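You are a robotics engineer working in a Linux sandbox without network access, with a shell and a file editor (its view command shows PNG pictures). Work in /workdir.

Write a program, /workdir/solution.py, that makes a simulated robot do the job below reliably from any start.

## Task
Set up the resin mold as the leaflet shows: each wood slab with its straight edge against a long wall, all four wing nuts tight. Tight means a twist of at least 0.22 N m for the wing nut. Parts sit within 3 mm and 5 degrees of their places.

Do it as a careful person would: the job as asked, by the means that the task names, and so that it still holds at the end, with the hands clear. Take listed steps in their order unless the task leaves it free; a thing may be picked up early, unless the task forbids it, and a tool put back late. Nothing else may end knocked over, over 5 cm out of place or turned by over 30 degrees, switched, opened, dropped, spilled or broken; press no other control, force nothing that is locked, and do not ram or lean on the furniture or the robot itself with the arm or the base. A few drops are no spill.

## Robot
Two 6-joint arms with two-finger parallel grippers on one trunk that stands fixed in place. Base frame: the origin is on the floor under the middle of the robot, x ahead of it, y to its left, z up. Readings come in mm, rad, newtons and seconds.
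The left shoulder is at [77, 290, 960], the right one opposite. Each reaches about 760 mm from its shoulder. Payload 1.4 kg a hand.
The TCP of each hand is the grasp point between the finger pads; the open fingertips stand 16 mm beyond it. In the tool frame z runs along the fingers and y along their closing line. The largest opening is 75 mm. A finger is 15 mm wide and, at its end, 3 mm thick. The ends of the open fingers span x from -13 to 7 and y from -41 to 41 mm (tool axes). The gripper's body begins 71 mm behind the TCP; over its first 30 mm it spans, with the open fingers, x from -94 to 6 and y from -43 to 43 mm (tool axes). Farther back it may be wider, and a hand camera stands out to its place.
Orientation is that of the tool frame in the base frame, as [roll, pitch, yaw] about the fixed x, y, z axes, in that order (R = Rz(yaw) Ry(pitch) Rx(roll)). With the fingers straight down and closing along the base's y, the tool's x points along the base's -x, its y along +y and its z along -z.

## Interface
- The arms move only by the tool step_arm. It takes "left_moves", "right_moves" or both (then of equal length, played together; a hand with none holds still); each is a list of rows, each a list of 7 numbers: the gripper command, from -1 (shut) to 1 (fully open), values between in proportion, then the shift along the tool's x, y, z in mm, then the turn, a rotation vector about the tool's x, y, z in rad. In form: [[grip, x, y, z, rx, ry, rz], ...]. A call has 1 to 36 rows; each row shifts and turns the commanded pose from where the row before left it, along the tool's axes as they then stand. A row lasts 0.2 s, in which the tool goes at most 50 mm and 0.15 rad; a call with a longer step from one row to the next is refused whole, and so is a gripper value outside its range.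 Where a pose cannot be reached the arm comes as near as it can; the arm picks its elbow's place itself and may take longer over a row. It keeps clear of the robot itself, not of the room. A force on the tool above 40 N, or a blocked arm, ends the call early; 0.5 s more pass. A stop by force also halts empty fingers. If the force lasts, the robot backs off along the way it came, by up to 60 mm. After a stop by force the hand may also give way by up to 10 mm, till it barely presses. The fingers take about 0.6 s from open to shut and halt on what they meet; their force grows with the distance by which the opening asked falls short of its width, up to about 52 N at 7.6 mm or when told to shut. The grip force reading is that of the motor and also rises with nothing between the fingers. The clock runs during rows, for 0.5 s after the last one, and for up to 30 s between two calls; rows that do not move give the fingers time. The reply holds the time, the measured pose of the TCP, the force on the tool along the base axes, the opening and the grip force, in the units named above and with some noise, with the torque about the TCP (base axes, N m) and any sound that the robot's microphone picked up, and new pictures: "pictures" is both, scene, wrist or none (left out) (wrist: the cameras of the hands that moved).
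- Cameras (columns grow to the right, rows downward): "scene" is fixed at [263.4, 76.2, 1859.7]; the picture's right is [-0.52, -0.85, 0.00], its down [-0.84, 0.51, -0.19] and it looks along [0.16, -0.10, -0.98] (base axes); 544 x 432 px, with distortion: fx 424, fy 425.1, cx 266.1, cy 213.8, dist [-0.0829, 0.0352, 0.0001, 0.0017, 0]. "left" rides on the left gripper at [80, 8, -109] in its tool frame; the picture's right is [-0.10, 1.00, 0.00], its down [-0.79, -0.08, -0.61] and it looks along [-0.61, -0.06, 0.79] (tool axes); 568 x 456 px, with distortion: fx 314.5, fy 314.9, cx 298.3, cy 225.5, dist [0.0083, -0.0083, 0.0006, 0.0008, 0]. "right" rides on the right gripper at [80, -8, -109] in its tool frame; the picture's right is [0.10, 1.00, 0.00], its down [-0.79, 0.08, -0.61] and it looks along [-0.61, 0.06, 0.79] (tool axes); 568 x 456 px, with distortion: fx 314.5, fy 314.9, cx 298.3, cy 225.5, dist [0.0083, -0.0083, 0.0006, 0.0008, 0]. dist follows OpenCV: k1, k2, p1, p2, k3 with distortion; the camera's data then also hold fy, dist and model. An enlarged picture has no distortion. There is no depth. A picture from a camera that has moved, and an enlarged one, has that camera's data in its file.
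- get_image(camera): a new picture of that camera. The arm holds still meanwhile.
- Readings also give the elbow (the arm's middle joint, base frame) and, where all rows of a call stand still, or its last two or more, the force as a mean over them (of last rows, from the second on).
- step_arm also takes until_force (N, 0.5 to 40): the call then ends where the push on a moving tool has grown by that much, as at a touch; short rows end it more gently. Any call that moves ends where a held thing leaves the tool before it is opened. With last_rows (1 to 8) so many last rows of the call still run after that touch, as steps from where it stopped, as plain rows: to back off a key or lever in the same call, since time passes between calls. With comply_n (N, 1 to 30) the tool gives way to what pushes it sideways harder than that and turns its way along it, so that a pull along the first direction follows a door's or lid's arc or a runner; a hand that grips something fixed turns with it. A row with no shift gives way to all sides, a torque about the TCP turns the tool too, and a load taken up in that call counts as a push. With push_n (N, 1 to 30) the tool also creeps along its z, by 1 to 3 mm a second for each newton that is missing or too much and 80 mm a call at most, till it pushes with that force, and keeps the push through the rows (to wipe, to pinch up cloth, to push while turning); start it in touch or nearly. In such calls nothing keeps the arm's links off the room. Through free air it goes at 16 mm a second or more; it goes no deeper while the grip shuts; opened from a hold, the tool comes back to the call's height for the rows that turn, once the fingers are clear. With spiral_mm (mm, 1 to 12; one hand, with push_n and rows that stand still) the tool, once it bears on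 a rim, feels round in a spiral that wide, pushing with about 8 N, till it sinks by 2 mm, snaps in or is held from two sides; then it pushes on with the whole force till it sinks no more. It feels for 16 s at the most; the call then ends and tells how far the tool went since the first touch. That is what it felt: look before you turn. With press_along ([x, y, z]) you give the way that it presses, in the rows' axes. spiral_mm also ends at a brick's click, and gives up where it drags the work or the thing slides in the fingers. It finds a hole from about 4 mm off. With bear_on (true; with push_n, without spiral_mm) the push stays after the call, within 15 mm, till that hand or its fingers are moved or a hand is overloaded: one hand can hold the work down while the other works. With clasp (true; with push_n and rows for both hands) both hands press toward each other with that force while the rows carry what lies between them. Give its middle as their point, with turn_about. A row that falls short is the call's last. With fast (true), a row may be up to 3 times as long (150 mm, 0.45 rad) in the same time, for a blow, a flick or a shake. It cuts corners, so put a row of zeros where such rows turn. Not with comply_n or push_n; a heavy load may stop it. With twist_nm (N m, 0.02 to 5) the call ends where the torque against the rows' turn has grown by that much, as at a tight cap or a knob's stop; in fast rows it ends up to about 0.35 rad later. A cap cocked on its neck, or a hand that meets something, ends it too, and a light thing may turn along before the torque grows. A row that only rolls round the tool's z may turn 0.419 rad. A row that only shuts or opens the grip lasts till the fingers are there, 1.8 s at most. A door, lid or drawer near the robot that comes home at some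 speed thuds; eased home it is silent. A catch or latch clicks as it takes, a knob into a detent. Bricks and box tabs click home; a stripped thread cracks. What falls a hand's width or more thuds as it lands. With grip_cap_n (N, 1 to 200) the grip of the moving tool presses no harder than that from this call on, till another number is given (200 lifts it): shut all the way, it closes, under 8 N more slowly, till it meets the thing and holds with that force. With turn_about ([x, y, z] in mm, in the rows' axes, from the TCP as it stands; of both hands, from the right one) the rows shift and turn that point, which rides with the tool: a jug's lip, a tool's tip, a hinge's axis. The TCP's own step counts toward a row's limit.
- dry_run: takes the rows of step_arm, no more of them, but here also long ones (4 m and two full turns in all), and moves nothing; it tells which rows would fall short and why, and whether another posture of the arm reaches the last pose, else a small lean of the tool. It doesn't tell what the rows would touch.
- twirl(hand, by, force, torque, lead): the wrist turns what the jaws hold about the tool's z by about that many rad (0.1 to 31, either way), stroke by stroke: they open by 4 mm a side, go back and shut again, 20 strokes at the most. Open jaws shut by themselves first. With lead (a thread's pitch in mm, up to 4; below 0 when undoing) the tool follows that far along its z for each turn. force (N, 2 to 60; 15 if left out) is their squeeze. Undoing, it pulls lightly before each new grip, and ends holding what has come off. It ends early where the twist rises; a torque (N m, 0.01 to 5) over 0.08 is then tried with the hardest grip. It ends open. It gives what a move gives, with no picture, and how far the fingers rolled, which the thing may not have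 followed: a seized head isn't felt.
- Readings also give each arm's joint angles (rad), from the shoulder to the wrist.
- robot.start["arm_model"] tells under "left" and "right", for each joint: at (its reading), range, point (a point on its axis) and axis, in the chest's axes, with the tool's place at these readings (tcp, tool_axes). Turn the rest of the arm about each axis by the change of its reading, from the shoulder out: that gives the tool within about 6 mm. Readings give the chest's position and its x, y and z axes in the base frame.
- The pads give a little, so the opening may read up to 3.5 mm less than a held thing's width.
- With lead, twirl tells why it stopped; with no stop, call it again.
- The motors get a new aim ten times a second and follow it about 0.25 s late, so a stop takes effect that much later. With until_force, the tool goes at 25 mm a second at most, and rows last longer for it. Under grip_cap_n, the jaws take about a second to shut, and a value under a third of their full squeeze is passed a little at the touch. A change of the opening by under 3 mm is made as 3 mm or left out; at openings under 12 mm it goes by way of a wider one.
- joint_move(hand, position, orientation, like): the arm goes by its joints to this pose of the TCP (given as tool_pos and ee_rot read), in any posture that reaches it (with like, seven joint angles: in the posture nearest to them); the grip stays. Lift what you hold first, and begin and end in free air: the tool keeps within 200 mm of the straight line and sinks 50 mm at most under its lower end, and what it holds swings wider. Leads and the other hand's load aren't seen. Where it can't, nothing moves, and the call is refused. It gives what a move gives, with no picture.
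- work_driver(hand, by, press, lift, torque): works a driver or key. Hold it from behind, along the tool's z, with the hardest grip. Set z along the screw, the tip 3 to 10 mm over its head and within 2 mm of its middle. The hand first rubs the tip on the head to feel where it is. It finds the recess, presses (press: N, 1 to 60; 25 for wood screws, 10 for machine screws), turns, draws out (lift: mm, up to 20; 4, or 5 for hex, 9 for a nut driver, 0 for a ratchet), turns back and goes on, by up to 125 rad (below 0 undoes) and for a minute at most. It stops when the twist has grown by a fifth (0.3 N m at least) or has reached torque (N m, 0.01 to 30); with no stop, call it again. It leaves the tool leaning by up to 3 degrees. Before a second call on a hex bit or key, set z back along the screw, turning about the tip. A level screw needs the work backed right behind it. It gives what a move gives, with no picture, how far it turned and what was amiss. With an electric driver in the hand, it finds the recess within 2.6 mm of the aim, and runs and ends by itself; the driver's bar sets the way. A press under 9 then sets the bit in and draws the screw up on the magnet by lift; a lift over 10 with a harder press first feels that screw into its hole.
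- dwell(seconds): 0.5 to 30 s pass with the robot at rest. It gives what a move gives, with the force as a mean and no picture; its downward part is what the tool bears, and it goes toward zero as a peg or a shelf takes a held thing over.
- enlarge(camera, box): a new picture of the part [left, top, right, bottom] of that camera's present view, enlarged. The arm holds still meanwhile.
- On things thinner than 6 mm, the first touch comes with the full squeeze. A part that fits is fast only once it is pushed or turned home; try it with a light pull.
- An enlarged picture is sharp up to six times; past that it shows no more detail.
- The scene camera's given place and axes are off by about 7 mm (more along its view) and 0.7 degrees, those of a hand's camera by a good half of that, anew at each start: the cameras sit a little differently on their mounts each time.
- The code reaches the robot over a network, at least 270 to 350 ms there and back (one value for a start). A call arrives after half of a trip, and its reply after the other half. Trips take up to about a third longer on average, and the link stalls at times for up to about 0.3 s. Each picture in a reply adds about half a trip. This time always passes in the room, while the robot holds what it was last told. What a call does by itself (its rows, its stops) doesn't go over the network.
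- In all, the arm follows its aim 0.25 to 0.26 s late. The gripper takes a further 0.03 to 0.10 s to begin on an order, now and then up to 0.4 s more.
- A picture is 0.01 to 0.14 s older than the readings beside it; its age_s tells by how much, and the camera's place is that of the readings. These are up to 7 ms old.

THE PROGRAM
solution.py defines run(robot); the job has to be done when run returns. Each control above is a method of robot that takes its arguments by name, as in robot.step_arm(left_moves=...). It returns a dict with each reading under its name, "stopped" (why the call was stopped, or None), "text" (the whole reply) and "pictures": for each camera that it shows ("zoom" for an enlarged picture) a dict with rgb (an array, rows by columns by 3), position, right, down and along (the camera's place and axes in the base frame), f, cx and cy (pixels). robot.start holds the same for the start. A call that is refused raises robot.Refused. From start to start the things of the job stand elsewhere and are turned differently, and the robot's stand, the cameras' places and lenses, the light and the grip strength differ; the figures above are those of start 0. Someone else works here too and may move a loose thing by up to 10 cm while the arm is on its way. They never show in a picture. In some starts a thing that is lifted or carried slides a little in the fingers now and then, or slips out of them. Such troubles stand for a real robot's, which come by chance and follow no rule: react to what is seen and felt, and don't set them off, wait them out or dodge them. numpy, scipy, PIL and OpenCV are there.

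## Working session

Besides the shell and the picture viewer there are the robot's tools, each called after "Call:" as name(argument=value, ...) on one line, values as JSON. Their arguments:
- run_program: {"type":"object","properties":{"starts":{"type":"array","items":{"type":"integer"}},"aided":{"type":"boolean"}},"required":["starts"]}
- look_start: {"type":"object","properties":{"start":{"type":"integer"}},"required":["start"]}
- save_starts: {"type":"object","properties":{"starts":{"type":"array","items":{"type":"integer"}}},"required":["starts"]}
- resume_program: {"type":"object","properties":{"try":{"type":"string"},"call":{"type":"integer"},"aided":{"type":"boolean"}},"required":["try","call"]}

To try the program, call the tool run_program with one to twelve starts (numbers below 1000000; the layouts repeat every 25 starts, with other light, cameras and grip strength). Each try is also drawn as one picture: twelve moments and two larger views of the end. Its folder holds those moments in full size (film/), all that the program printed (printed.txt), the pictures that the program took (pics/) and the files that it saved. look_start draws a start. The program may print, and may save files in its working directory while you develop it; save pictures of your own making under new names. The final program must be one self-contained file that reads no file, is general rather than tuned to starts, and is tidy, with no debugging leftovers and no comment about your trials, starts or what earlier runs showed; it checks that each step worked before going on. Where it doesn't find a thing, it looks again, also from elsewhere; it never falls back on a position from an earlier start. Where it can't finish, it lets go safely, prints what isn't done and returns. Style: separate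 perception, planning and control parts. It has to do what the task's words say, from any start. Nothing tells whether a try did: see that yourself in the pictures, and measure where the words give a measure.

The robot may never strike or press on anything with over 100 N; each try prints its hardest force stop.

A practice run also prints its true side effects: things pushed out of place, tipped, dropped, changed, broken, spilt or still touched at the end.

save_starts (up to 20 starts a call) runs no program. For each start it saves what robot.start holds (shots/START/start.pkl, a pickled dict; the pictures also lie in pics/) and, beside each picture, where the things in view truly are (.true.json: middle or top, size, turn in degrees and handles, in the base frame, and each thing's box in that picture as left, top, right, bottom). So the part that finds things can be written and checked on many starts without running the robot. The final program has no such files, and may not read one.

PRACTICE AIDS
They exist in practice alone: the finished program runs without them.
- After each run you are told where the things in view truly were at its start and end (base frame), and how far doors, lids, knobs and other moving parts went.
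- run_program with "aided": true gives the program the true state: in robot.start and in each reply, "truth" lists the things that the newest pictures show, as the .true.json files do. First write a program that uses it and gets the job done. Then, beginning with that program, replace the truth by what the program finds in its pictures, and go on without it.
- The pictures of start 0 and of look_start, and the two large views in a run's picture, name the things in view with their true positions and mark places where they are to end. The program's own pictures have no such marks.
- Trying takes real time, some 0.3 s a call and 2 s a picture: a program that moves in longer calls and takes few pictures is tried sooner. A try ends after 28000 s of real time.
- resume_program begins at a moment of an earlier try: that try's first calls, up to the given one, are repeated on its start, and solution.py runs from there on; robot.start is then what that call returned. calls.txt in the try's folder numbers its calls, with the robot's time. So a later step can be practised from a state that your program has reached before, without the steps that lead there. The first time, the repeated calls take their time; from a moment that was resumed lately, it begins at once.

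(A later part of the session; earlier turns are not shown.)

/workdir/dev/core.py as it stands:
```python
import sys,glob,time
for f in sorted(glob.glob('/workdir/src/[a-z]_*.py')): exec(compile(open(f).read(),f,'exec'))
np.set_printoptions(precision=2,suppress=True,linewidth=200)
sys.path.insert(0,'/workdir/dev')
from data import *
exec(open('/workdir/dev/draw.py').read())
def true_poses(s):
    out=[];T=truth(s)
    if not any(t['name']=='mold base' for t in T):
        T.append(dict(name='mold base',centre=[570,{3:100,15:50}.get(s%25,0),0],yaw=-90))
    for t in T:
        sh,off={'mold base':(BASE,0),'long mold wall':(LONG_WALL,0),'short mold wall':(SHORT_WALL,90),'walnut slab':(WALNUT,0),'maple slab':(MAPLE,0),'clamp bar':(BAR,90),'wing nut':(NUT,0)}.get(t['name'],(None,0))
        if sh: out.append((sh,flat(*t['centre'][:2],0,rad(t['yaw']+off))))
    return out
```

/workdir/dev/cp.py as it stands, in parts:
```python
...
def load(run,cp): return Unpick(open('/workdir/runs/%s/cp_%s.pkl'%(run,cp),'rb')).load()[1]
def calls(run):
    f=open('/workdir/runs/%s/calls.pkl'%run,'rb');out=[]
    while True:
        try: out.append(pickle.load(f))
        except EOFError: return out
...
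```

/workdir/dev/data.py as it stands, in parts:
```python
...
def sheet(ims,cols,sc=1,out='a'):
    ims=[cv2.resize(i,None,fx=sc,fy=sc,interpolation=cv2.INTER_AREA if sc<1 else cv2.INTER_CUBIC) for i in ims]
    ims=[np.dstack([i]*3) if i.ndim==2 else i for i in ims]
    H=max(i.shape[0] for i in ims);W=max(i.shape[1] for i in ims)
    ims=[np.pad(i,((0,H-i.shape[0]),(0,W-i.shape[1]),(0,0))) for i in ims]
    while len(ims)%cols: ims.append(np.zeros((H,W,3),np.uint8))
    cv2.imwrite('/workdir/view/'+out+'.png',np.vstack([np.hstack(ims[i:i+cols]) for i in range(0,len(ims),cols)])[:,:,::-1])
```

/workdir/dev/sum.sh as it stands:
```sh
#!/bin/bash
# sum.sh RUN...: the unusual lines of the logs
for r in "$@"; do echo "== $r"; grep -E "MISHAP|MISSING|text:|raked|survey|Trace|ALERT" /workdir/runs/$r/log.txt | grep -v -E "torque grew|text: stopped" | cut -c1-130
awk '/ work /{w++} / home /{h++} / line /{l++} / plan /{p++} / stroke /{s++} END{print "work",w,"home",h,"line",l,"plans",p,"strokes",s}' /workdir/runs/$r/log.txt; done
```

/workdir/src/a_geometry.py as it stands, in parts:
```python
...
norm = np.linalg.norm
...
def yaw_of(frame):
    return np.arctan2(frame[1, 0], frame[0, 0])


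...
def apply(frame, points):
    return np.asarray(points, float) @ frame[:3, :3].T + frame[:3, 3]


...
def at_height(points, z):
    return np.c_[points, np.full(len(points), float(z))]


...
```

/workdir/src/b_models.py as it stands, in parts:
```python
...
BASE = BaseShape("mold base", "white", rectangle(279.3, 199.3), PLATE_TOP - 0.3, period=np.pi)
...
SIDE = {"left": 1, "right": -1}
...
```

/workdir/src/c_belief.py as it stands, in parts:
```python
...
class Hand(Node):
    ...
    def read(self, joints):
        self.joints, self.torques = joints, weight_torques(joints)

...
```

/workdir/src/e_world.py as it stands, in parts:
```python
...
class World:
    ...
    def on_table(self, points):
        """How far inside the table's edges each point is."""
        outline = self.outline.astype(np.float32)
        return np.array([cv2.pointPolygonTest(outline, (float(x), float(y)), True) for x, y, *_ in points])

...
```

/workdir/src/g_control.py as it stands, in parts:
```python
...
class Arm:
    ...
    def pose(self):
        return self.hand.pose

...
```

Call:
run_program(starts=[26,33,37,39,46,38,41,44])

```text
start 26: the program ran to its end; ended at 1444 s after 492 calls; force stops 0; side effects: none; picture: runs/023_start26/film.png
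truly, at the start (base frame, mm): long mold wall middle [526.0, 352.0, 753.0], turned 3.0 degrees; short mold wall middle [378.0, 231.0, 753.0], turned 177.0 degrees; walnut slab middle [473.0, -51.0, 749.0], turned 5.0 degrees; clamp bar middle [483.0, 580.0, 749.0], turned -95.0 degrees; long mold wall middle [622.0, 438.0, 753.0], turned -1.0 degrees; short mold wall middle [428.0, 98.0, 753.0], turned 0.0 degrees; maple slab middle [528.0, -130.0, 749.0], turned -3.0 degrees; clamp bar middle [546.0, 494.0, 749.0], turned -91.0 degrees; wing nut middle [568.0, -280.0, 750.0], turned -45.0 degrees; wing nut middle [431.0, -244.0, 750.0], turned -151.0 degrees; wing nut middle [517.0, -204.0, 750.0], turned 81.0 degrees; wing nut middle [759.0, -195.0, 750.0], turned 46.0 degrees; mold base middle [570.0, 150.0, 772.0], turned -90.0 degrees
truly, at the end (base frame, mm): long mold wall middle [479.0, 151.0, 768.0], turned -93.0 degrees; short mold wall middle [554.0, 31.0, 768.0], turned -93.0 degrees; walnut slab middle [514.0, 148.0, 764.0], turned -93.0 degrees; clamp bar middle [563.0, 207.0, 782.0], turned -93.0 degrees; long mold wall middle [642.0, 142.0, 768.0], turned 87.0 degrees; short mold wall middle [567.0, 262.0, 768.0], turned 87.0 degrees; maple slab middle [607.0, 144.0, 764.0], turned 87.0 degrees; clamp bar middle [557.0, 88.0, 782.0], turned -93.0 degrees; wing nut middle [644.0, 203.0, 801.0], turned 60.0 degrees; wing nut middle [477.0, 91.0, 801.0], turned -141.0 degrees; wing nut middle [483.0, 211.0, 801.0], turned 67.0 degrees; wing nut middle [638.0, 83.0, 801.0], turned -157.0 degrees

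start 33: the program ran to its end; ended at 1434 s after 506 calls; force stops 0; side effects: none; picture: runs/023_start33/film.png
truly, at the start (base frame, mm): long mold wall middle [492.0, 198.0, 753.0], turned -1.0 degrees; short mold wall middle [434.0, -3.0, 753.0], turned 179.0 degrees; walnut slab middle [542.0, -198.0, 749.0], turned 1.0 degrees; clamp bar middle [549.0, 317.0, 749.0], turned -91.0 degrees; long mold wall middle [564.0, 262.0, 753.0], turned -5.0 degrees; short mold wall middle [394.0, -124.0, 753.0], turned -2.0 degrees; maple slab middle [574.0, -293.0, 749.0], turned 8.0 degrees; clamp bar middle [544.0, 446.0, 749.0], turned 18.0 degrees; wing nut middle [530.0, -460.0, 750.0], turned 112.0 degrees; wing nut middle [633.0, -380.0, 750.0], turned 16.0 degrees; wing nut middle [600.0, -444.0, 750.0], turned 93.0 degrees; wing nut middle [766.0, -436.0, 750.0], turned -67.0 degrees; mold base middle [570.0, 0.0, 772.0], turned -90.0 degrees
truly, at the end (base frame, mm): long mold wall middle [644.0, 6.0, 768.0], turned 93.0 degrees; short mold wall middle [566.0, -114.0, 768.0], turned 92.0 degrees; walnut slab middle [516.0, -2.0, 764.0], turned -88.0 degrees; clamp bar middle [559.0, 62.0, 782.0], turned -88.0 degrees; long mold wall middle [481.0, -1.0, 768.0], turned -88.0 degrees; short mold wall middle [556.0, 118.0, 768.0], turned -88.0 degrees; maple slab middle [609.0, 3.0, 764.0], turned 93.0 degrees; clamp bar middle [565.0, -59.0, 782.0], turned 93.0 degrees; wing nut middle [478.0, 58.0, 801.0], turned 104.0 degrees; wing nut middle [484.0, -62.0, 801.0], turned -122.0 degrees; wing nut middle [640.0, 65.0, 801.0], turned 72.0 degrees; wing nut middle [646.0, -54.0, 801.0], turned 58.0 degrees

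start 37: the program ran to its end; ended at 562 s after 215 calls; force stops 0; side effects: none; picture: runs/023_start37/film.png
truly, at the start (base frame, mm): long mold wall middle [560.0, 338.0, 753.0], turned -2.0 degrees; short mold wall middle [378.0, 234.0, 753.0], turned -154.0 degrees; walnut slab middle [554.0, -55.0, 749.0], turned -5.0 degrees; clamp bar middle [574.0, 505.0, 749.0], turned 87.0 degrees; long mold wall middle [531.0, 404.0, 753.0], turned -172.0 degrees; short mold wall middle [385.0, 47.0, 753.0], turned 6.0 degrees; maple slab middle [500.0, -156.0, 749.0], turned 3.0 degrees; clamp bar middle [554.0, 592.0, 749.0], turned 108.0 degrees; wing nut middle [412.0, -330.0, 750.0], turned -178.0 degrees; wing nut middle [473.0, -235.0, 750.0], turned -64.0 degrees; wing nut middle [672.0, -317.0, 750.0], turned 65.0 degrees; wing nut middle [776.0, -189.0, 750.0], turned -18.0 degrees; mold base middle [570.0, 150.0, 772.0], turned -90.0 degrees
truly, at the end (base frame, mm): long mold wall middle [319.0, 153.0, 766.0], turned -91.0 degrees; short mold wall middle [401.0, 268.0, 767.0], turned 89.0 degrees; walnut slab middle [354.0, 152.0, 762.0], turned -91.0 degrees; clamp bar middle [400.0, 212.0, 781.0], turned 89.0 degrees; long mold wall middle [482.0, 151.0, 768.0], turned 89.0 degrees; short mold wall middle [398.0, 35.0, 767.0], turned -90.0 degrees; maple slab middle [448.0, 152.0, 764.0], turned 89.0 degrees; clamp bar middle [399.0, 92.0, 781.0], turned 89.0 degrees; wing nut middle [412.0, -330.0, 750.0], turned -178.0 degrees; wing nut middle [357.0, -97.0, 750.0], turned -135.0 degrees; wing nut middle [672.0, -317.0, 750.0], turned 65.0 degrees; wing nut middle [776.0, -189.0, 750.0], turned -18.0 degrees;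 mold base middle [400.0, 152.0, 771.0], turned -91.0 degrees
Not done: a wing nut, a wing nut, a wing nut, a wing nut, putting the mold back

start 39: the program ran to its end; ended at 1410 s after 491 calls; force stops 0; side effects: none; picture: runs/023_start39/film.png
truly, at the start (base frame, mm): long mold wall middle [550.0, 189.0, 753.0], turned -4.0 degrees; short mold wall middle [358.0, 82.0, 753.0], turned -175.0 degrees; walnut slab middle [537.0, -209.0, 749.0], turned -4.0 degrees; clamp bar middle [596.0, 336.0, 749.0], turned -89.0 degrees; long mold wall middle [562.0, 255.0, 753.0], turned -172.0 degrees; short mold wall middle [402.0, -79.0, 753.0], turned 153.0 degrees; maple slab middle [524.0, -295.0, 749.0], turned 3.0 degrees; clamp bar middle [556.0, 407.0, 749.0], turned 98.0 degrees; wing nut middle [451.0, -400.0, 750.0], turned 132.0 degrees; wing nut middle [524.0, -378.0, 750.0], turned -15.0 degrees; wing nut middle [616.0, -407.0, 750.0], turned -79.0 degrees; wing nut middle [767.0, -304.0, 750.0], turned 125.0 degrees; mold base middle [570.0, 0.0, 772.0], turned -90.0 degrees
truly, at the end (base frame, mm): long mold wall middle [481.0, 7.0, 768.0], turned -93.0 degrees; short mold wall middle [568.0, 118.0, 768.0], turned -93.0 degrees; walnut slab middle [517.0, 3.0, 764.0], turned -93.0 degrees; clamp bar middle [560.0, -57.0, 782.0], turned -93.0 degrees; long mold wall middle [644.0, -2.0, 768.0], turned 87.0 degrees; short mold wall middle [556.0, -113.0, 768.0], turned 87.0 degrees; maple slab middle [610.0, -1.0, 764.0], turned 87.0 degrees; clamp bar middle [566.0, 64.0, 782.0], turned 87.0 degrees; wing nut middle [485.0, 67.0, 801.0], turned -131.0 degrees; wing nut middle [479.0, -53.0, 801.0], turned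 25.0 degrees; wing nut middle [647.0, 59.0, 801.0], turned 52.0 degrees; wing nut middle [641.0, -61.0, 801.0], turned -147.0 degrees

start 46: the program ran to its end; ended at 1314 s after 446 calls; force stops 0; side effects: none; picture: runs/023_start46/film.png
truly, at the start (base frame, mm): long mold wall middle [441.0, 405.0, 753.0], turned -2.0 degrees; short mold wall middle [274.0, 337.0, 753.0], turned -1.0 degrees; walnut slab middle [383.0, -36.0, 749.0], turned 9.0 degrees; clamp bar middle [368.0, 497.0, 749.0], turned -87.0 degrees; long mold wall middle [455.0, 447.0, 753.0], turned 0.0 degrees; short mold wall middle [311.0, 99.0, 753.0], turned -158.0 degrees; maple slab middle [392.0, -127.0, 749.0], turned -5.0 degrees; clamp bar middle [453.0, 633.0, 749.0], turned 59.0 degrees; wing nut middle [314.0, -275.0, 750.0], turned 5.0 degrees; wing nut middle [373.0, -260.0, 750.0], turned -111.0 degrees; wing nut middle [561.0, -84.0, 750.0], turned -103.0 degrees; mold base middle [470.0, 200.0, 772.0], turned -90.0 degrees; mold leaflet middle [714.0, 222.0, 873.0], turned -90.0 degrees
truly, at the end (base frame, mm): long mold wall middle [539.0, 207.0, 768.0], turned 94.0 degrees; short mold wall middle [465.0, 85.0, 768.0], turned -86.0 degrees; walnut slab middle [412.0, 196.0, 764.0], turned -86.0 degrees; clamp bar middle [453.0, 260.0, 782.0], turned -86.0 degrees; long mold wall middle [377.0, 195.0, 768.0], turned -86.0 degrees; short mold wall middle [449.0, 317.0, 768.0], turned -86.0 degrees; maple slab middle [505.0, 204.0, 764.0], turned 94.0 degrees; clamp bar middle [462.0, 141.0, 782.0], turned -86.0 degrees; wing nut middle [373.0, 255.0, 801.0], turned 51.0 degrees; wing nut middle [543.0, 146.0, 801.0], turned -145.0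 degrees; wing nut middle [381.0, 135.0, 801.0], turned 26.0 degrees; wing nut middle [535.0, 266.0, 801.0], turned -126.0 degrees

start 38: the program ran to its end; ended at 263 s after 95 calls; force stops 0; side effects: none; picture: runs/023_start38/film.png
truly, at the start (base frame, mm): long mold wall middle [498.0, 396.0, 753.0], turned -5.0 degrees; short mold wall middle [372.0, 280.0, 753.0], turned 7.0 degrees; walnut slab middle [527.0, -14.0, 749.0], turned -1.0 degrees; clamp bar middle [407.0, 540.0, 749.0], turned 91.0 degrees; long mold wall middle [533.0, 471.0, 753.0], turned 3.0 degrees; short mold wall middle [382.0, 54.0, 753.0], turned 4.0 degrees; maple slab middle [544.0, -100.0, 749.0], turned 4.0 degrees; clamp bar middle [468.0, 600.0, 749.0], turned 79.0 degrees; wing nut middle [358.0, -194.0, 750.0], turned 20.0 degrees; wing nut middle [508.0, -201.0, 750.0], turned 116.0 degrees; wing nut middle [494.0, -291.0, 750.0], turned -34.0 degrees; wing nut middle [570.0, -256.0, 750.0], turned -116.0 degrees; mold base middle [520.0, 200.0, 772.0], turned -90.0 degrees; mold leaflet middle [755.0, 178.0, 873.0], turned -91.0 degrees
truly, at the end (base frame, mm): long mold wall middle [324.0, 199.0, 768.0], turned -90.0 degrees; short mold wall middle [298.0, 281.0, 753.0], turned -1.0 degrees; walnut slab middle [527.0, -14.0, 749.0], turned -1.0 degrees; clamp bar middle [407.0, 540.0, 749.0], turned 91.0 degrees; long mold wall middle [487.0, 200.0, 768.0], turned 90.0 degrees; short mold wall middle [405.0, 315.0, 768.0], turned -90.0 degrees; maple slab middle [544.0, -100.0, 749.0], turned 4.0 degrees; clamp bar middle [468.0, 600.0, 749.0], turned 79.0 degrees; wing nut middle [358.0, -194.0, 750.0], turned 20.0 degrees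; wing nut middle [508.0, -201.0, 750.0], turned 116.0 degrees; wing nut middle [494.0, -291.0, 750.0], turned -34.0 degrees; wing nut middle [570.0, -256.0, 750.0], turned -116.0 degrees; mold base middle [405.0, 200.0, 772.0], turned -90.0 degrees
Not done: a short wall, the walnut slab, the walnut slab against its wall, the maple slab, the maple slab against its wall, a clamp bar, a clamp bar, bringing the studs within reach, a wing nut, a wing nut, a wing nut, a wing nut, putting the mold back

start 41: the program ran to its end; ended at 1657 s after 576 calls; force stops 0; side effects: none; picture: runs/023_start41/film.png
truly, at the start (base frame, mm): long mold wall middle [554.0, 198.0, 753.0], turned -2.0 degrees; short mold wall middle [374.0, 88.0, 753.0], turned 10.0 degrees; walnut slab middle [536.0, -198.0, 749.0], turned 3.0 degrees; clamp bar middle [556.0, 315.0, 749.0], turned -90.0 degrees; long mold wall middle [526.0, 264.0, 753.0], turned 0.0 degrees; short mold wall middle [400.0, -128.0, 753.0], turned -3.0 degrees; maple slab middle [478.0, -305.0, 749.0], turned -15.0 degrees; clamp bar middle [672.0, 430.0, 749.0], turned -148.0 degrees; wing nut middle [417.0, -479.0, 750.0], turned -152.0 degrees; wing nut middle [521.0, -431.0, 750.0], turned -105.0 degrees; wing nut middle [687.0, -356.0, 750.0], turned 21.0 degrees; wing nut middle [751.0, -314.0, 750.0], turned -135.0 degrees; mold base middle [570.0, 0.0, 772.0], turned -90.0 degrees
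truly, at the end (base frame, mm): long mold wall middle [484.0, 187.0, 768.0], turned 90.0 degrees; short mold wall middle [401.0, 303.0, 767.0], turned -90.0 degrees; walnut slab middle [356.0, 185.0, 762.0], turned -90.0 degrees; clamp bar middle [402.0, 248.0, 781.0], turned -90.0 degrees; long mold wall middle [321.0, 186.0, 766.0], turned -90.0 degrees; short mold wall middle [402.0, 71.0, 767.0], turned 90.0 degrees; maple slab middle [449.0, 187.0, 764.0], turned 90.0 degrees; clamp bar middle [402.0, 127.0, 781.0], turned -90.0 degrees; wing nut middle [320.0, 247.0, 799.0], turned -124.0 degrees; wing nut middle [321.0, 127.0, 799.0], turned -150.0 degrees; wing nut middle [482.0, 248.0, 801.0], turned 54.0 degrees; wing nut middle [483.0, 128.0, 801.0], turned 37.0 degrees; mold base middle [402.0, 187.0, 771.0], turned -90.0 degrees
Not done: putting the mold back

start 44: the program ran to its end; ended at 1403 s after 478 calls; force stops 0; side effects: none; picture: runs/023_start44/film.png
truly, at the start (base frame, mm): long mold wall middle [524.0, 210.0, 753.0], turned -2.0 degrees; short mold wall middle [362.0, 83.0, 753.0], turned 3.0 degrees; walnut slab middle [471.0, -211.0, 749.0], turned 0.0 degrees; clamp bar middle [515.0, 324.0, 749.0], turned -93.0 degrees; long mold wall middle [555.0, 266.0, 753.0], turned 3.0 degrees; short mold wall middle [392.0, -96.0, 753.0], turned 5.0 degrees; maple slab middle [596.0, -311.0, 749.0], turned -2.0 degrees; clamp bar middle [691.0, 445.0, 749.0], turned -36.0 degrees; wing nut middle [502.0, -479.0, 750.0], turned -162.0 degrees; wing nut middle [563.0, -396.0, 750.0], turned 35.0 degrees; wing nut middle [712.0, -373.0, 750.0], turned 12.0 degrees; wing nut middle [642.0, -403.0, 750.0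], turned -150.0 degrees
truly, at the end (base frame, mm): long mold wall middle [643.0, 4.0, 768.0], turned 92.0 degrees; short mold wall middle [558.0, 118.0, 768.0], turned -88.0 degrees; walnut slab middle [515.0, -2.0, 764.0], turned -89.0 degrees; clamp bar middle [560.0, 63.0, 782.0], turned -88.0 degrees; long mold wall middle [480.0, -1.0, 768.0], turned -89.0 degrees; short mold wall middle [564.0, -115.0, 768.0], turned -88.0 degrees; maple slab middle [609.0, 2.0, 764.0], turned 92.0 degrees; clamp bar middle [563.0, -59.0, 782.0], turned -88.0 degrees; wing nut middle [479.0, 60.0, 801.0], turned -97.0 degrees; wing nut middle [482.0, -60.0, 801.0], turned 35.0 degrees; wing nut middle [644.0, -56.0, 801.0], turned -127.0 degrees; wing nut middle [641.0, 64.0, 801.0], turned 65.0 degrees
```

```bash
cd /workdir; sed -i 's/grep -E "MISHAP|MISSING|text:|raked|survey|towed|Trace|ALERT" \/workdir\/runs\/$r\/log.txt/grep -E "MISHAP|MISSING|text:|raked|survey|Trace|ALERT" \/workdir\/runs\/$r\/log.txt | grep -v -E "torque grew|text: stopped"/' dev/sum.sh; bash dev/sum.sh $(ls runs | grep ^023)
```

```text
== 023_start26
  7 survey lost []
217 MISHAP the wing nut is not where it was
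work 20 home 8 line 30 plans 20 strokes 52
== 023_start33
  8 survey lost []
167 MISHAP the right arm was stopped: stopped in row 5 (right hand): the held thing left the tool; the commanded pose is now the m
167   ALERT dropped maple slab [ 549.1 -177.7  805.1]
176 survey lost []
418    text: right hand out of reach, approached as far as the arm can: row 4 (row 4: the arm is stretched; short by 4.0 mm and 0.
422 MISHAP the fingers did not close on the wing nut
443   MISSING ['wing nut']
work 12 home 8 line 21 plans 21 strokes 53
== 023_start37
  8 survey lost []
190 MISHAP the wing nut is out of reach
193 MISHAP the wing nut is out of reach
196 MISHAP the wing nut is out of reach
199 MISHAP the wing nut is out of reach
202 MISHAP the wing nut is out of reach
205 MISHAP the wing nut is out of reach
208 MISHAP the wing nut is out of reach
211    text: right hand out of reach, approached as far as the arm can: row 3 (row 3: joint 4 at its end (1 is at the shoulder); s
211 MISHAP the wing nut is out of reach
212    text: right hand out of reach, approached as far as the arm can: row 1 (row 1: joint 4 at its end (1 is at the shoulder); s
214    text: right hand out of reach, approached as far as the arm can: row 2 (row 2: joint 4 at its end (1 is at the shoulder); s
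work 14 home 8 line 10 plans 11 strokes 
== 023_start38
  8 survey lost []
 49 MISHAP the left arm was stopped: stopped in row 5 (left hand): the held thing left the tool; the commanded pose is now the mea
 49   ALERT dropped short wall [372.2 275.5 772.1]
 95 survey lost []
 95 MISHAP the short wall is out of reach
 95 MISHAP the short wall is out of reach
 95 MISHAP the short wall is out of reach
 95 MISHAP the short wall is out of reach
 95 MISHAP the short wall is out of reach
 95 MISHAP the short wall is out of reach
 95 MISHAP the short wall is out of reach
 95 MISHAP the short wall is out of reach
work 3 home 3 line 5 plans 5 strokes 
== 023_start39
  8 survey lost []
work 13 home 8 line 24 plans 19 strokes 52
== 023_start41
  9 survey lost ['walnut slab']
161    text: heard: thud
161 MISHAP the right arm was stopped: stopped in row 11 (right hand): the held thing left the tool; the commanded pose is now the 
161   ALERT dropped maple slab [ 458.6 -197.3  847.3]
170 survey lost []
217   raked [-107.1  -69.3    0. ] 1.0
248   MISSING ['wing nut']
248 MISHAP the wing nut is not where it was
521 MISHAP the left arm was stopped: stopped in row 9 (left hand): the arm was blocked; the commanded pose is now the measured one
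525 MISHAP the clamp bar is not where it was
535 MISHAP the left arm was stopped: stopped in row 9 (left hand): the arm was blocked; the commanded pose is now the measured one
545 MISHAP the left arm was stopped: stopped in row 9 (left hand): the arm was blocked; the commanded pose is now the measured one
549 MISHAP the clamp bar is not where it was
559 MISHAP the left arm was stopped: stopped in row 9 (left hand): the arm was blocked; the commanded pose is now the measured one
568 MISHAP the left arm was stopped: stopped in row 9 (left hand): the arm was blocked; the commanded pose is now the measured one
572 MISHAP the clamp bar is not where it was
work 18 home 8 line 30 plans 22 strokes 52
== 023_start44
  8 survey lost ['walnut slab']
work 18 home 8 line 24 plans 19 strokes 52
== 023_start46
  8 survey lost []
240 MISHAP the wing nut is not where it was
369 survey lost []
work 18 home 8 line 22 plans 18 strokes 52
```

```bash
cd /workdir && grep -E "towed" runs/023_start*/log.txt | cut -c10-90; awk '$1>=508 && $1<=526' runs/023_start41/log.txt | cut -c1-120; cat > dev/t18.py <<'E'
exec(open('/workdir/dev/cp.py').read())
class R: pass
REC=R()
for s in (26,33,37,39,41,44,46):
    J=load('023_start%d'%s,'13');W=J.world
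    print(s,W.base.pose[:3,3],np.degrees(yaw_of(W.base.pose)),W.on_table(apply(W.base.pose,at_height(BASE.outline,0))),J.home[:2,3])
E
python dev/t18.py; ls runs/023_start41/ov | tail -22 | tr '\n' ' '
```

```text
start26/log.txt: 70   towed [ 1.7 -1.7  0.6 -0.  -0.   0.4]
start26/log.txt:211   towed [ 3.4 -9.  -0.  -0.   0.  -1. ]
start26/log.txt:488   towed [-6.5 -2.2 -2.  -0.   0.  -2.7]
start33/log.txt: 68   towed [ 2.1 -0.7  1.  -0.   0.  -2.1]
start33/log.txt:241   towed [1.8 8.2 0.1 0.  0.  0.6]
start33/log.txt:502   towed [-9.6  3.4  1.8  0.  -0.   2.8]
start37/log.txt: 67   towed [-5.2  1.8  0.6 -0.  -0.  -0.7]
start38/log.txt: 62   towed [ 5.   0.4  0.2 -0.   0.  -0.2]
start39/log.txt: 73   towed [-0.2  2.9  1.  -0.  -0.   2.1]
start39/log.txt:210   towed [ 3.4 -8.6  0.2 -0.   0.   0.3]
start39/log.txt:487   towed [-5.4  4.4  2.   0.   0.  -2.7]
start41/log.txt: 71   towed [-3.1 -0.8  0.1 -0.  -0.   2. ]
start41/log.txt:242   towed [-0.5 -4.4  0.1 -0.   0.  -0.1]
start44/log.txt: 69   towed [-1.3 -1.4  1.3  0.   0.  -1.7]
start44/log.txt:232   towed [3.5 8.2 0.1 0.  0.  0.7]
start44/log.txt:474   towed [-6.9  1.7  0.9  0.  -0.   1.6]
start46/log.txt: 55   towed [ 2.6 -1.7  0.2 -0.  -0.  -0.6]
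start46/log.txt:176   towed [  2.8 -10.3  -0.   -0.   -0.   -0.7]
start46/log.txt:442   towed [-12.2   1.    0.7   0.    0.    4. ]
508    text: stopped in row 9 (left hand): the torque grew by the amount asked; the commanded pose is now the measured o
509     twist -3.5 52.0
510     twist -4.8 71.0
510   stroke 0.9 -54.8 15.9 [0.6 0.7 1.5] 71.0
514    look l 1280 0.78 win 299 0.35
514   nut seen 1.4 [ 0.1 -0.   0.5 -0.2  0.  22.4] 316.4 0.8
514 checkpoint 17
514 STEP 17 putting the mold back
515    look l 1005 0.88 win 84 0.65 win 94 0.66
517   lower [-0.4 -0.1  0.5 -0.3 -0.2  0.3]
518   tow [ 165.5 -244.1] 9.0 [-0.1  0.   0.8 -0. ]
519   tow [ 159.8 -234.5] 14.9 [ 0.9 -8.6 -5.6 -1.6]
520   tow [ 157.2 -224.5] 20.9 [  0.6 -14.2 -12.1  -2.5]
521    text: stopped in row 9 (left hand): the arm was blocked; the commanded pose is now the measured one
521 MISHAP the left arm was stopped: stopped in row 9 (left hand): the arm was blocked; the commanded pose is now the me
525    look l 955 0.78 sho 41 0.44 cla 148 0.63 win 79 0.59 win 93 0.61
525 MISHAP the clamp bar is not where it was
26 [413.4 291.  736.5] -91.03658310502493 [-19.7 -25.3 173.9 179.6] [573.3 154.7]
33 [ 407.8 -231.8  741. ] -89.35699616114454 [-26.1 -22.3 176.6 173.1] [568.9   1.8]
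37 [397.6 154.4 741. ] -90.45979964408176 [-32.9 -35.3 164.  166.3] [567.2 153.2]
39 [405.4 231.4 743.2] -89.70629299158772 [-20.9 -20.9 178.4 178.4] [563.9   2.7]
41 [400.4 235.6 739.5] -90.1068460086853 [-30.6 -29.2 170.1 166.9] [564.4  -6.6]
44 [ 408.1 -231.8  740.5] -89.31229183466935 [-22.2 -12.9 186.3 177. ] [567.4 -14.2]
46 [402.8 189.7 741.3] -90.73037118981614 [ 73.6  72.7 272.  272.9] [466.2 190.5]
458.jpg 460.jpg 463.jpg 466.jpg 473.jpg 474.jpg 475.jpg 476.jpg 477.jpg 478.jpg 482.jpg 492.jpg 501.jpg 514.jpg 515.jpg 525.jpg 529.jpg 539.jpg 549.jpg 553.jpg 563.jpg 572.jpg 
```

```bash
cd /workdir && cat > dev/t19.py <<'E'
exec(open('/workdir/dev/cp.py').read())
# pictures in which the base is seen from lowest
class R: pass
REC=R();best=[]
for s in (26,33,39,41,44):
    W=load('023_start%d'%s,'13').world;c=W.base.pose[:3,3]
    for i,(n,k,d) in enumerate(calls('023_start%d'%s)):
        for cam,p in d['pictures'].items():
            if cam in SIDE and i>200:
                v=c-np.array(p['position']);dist=norm(v)
                if v@np.array(p['along'])/dist>.72 and dist<420: best.append((-v[2]/dist,s,i,cam,p))
best.sort(key=lambda b:b[0]);print([b[:4] for b in best[:6]])
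sheet([cv2.imdecode(b[4]['rgb'],1)[::-1,::-1] for b in best[:6]],3,1)
E
python dev/t19.py
```

```text
[(np.float64(0.16153438791534303), 44, 403, 'right'), (np.float64(0.19129347972059338), 44, 408, 'right'), (np.float64(0.2922557706125598), 33, 299, 'right'), (np.float64(0.32051718272793644), 44, 338, 'right'), (np.float64(0.3210588917576457), 33, 304, 'right'), (np.float64(0.3523927553932398), 44, 343, 'right')]
```

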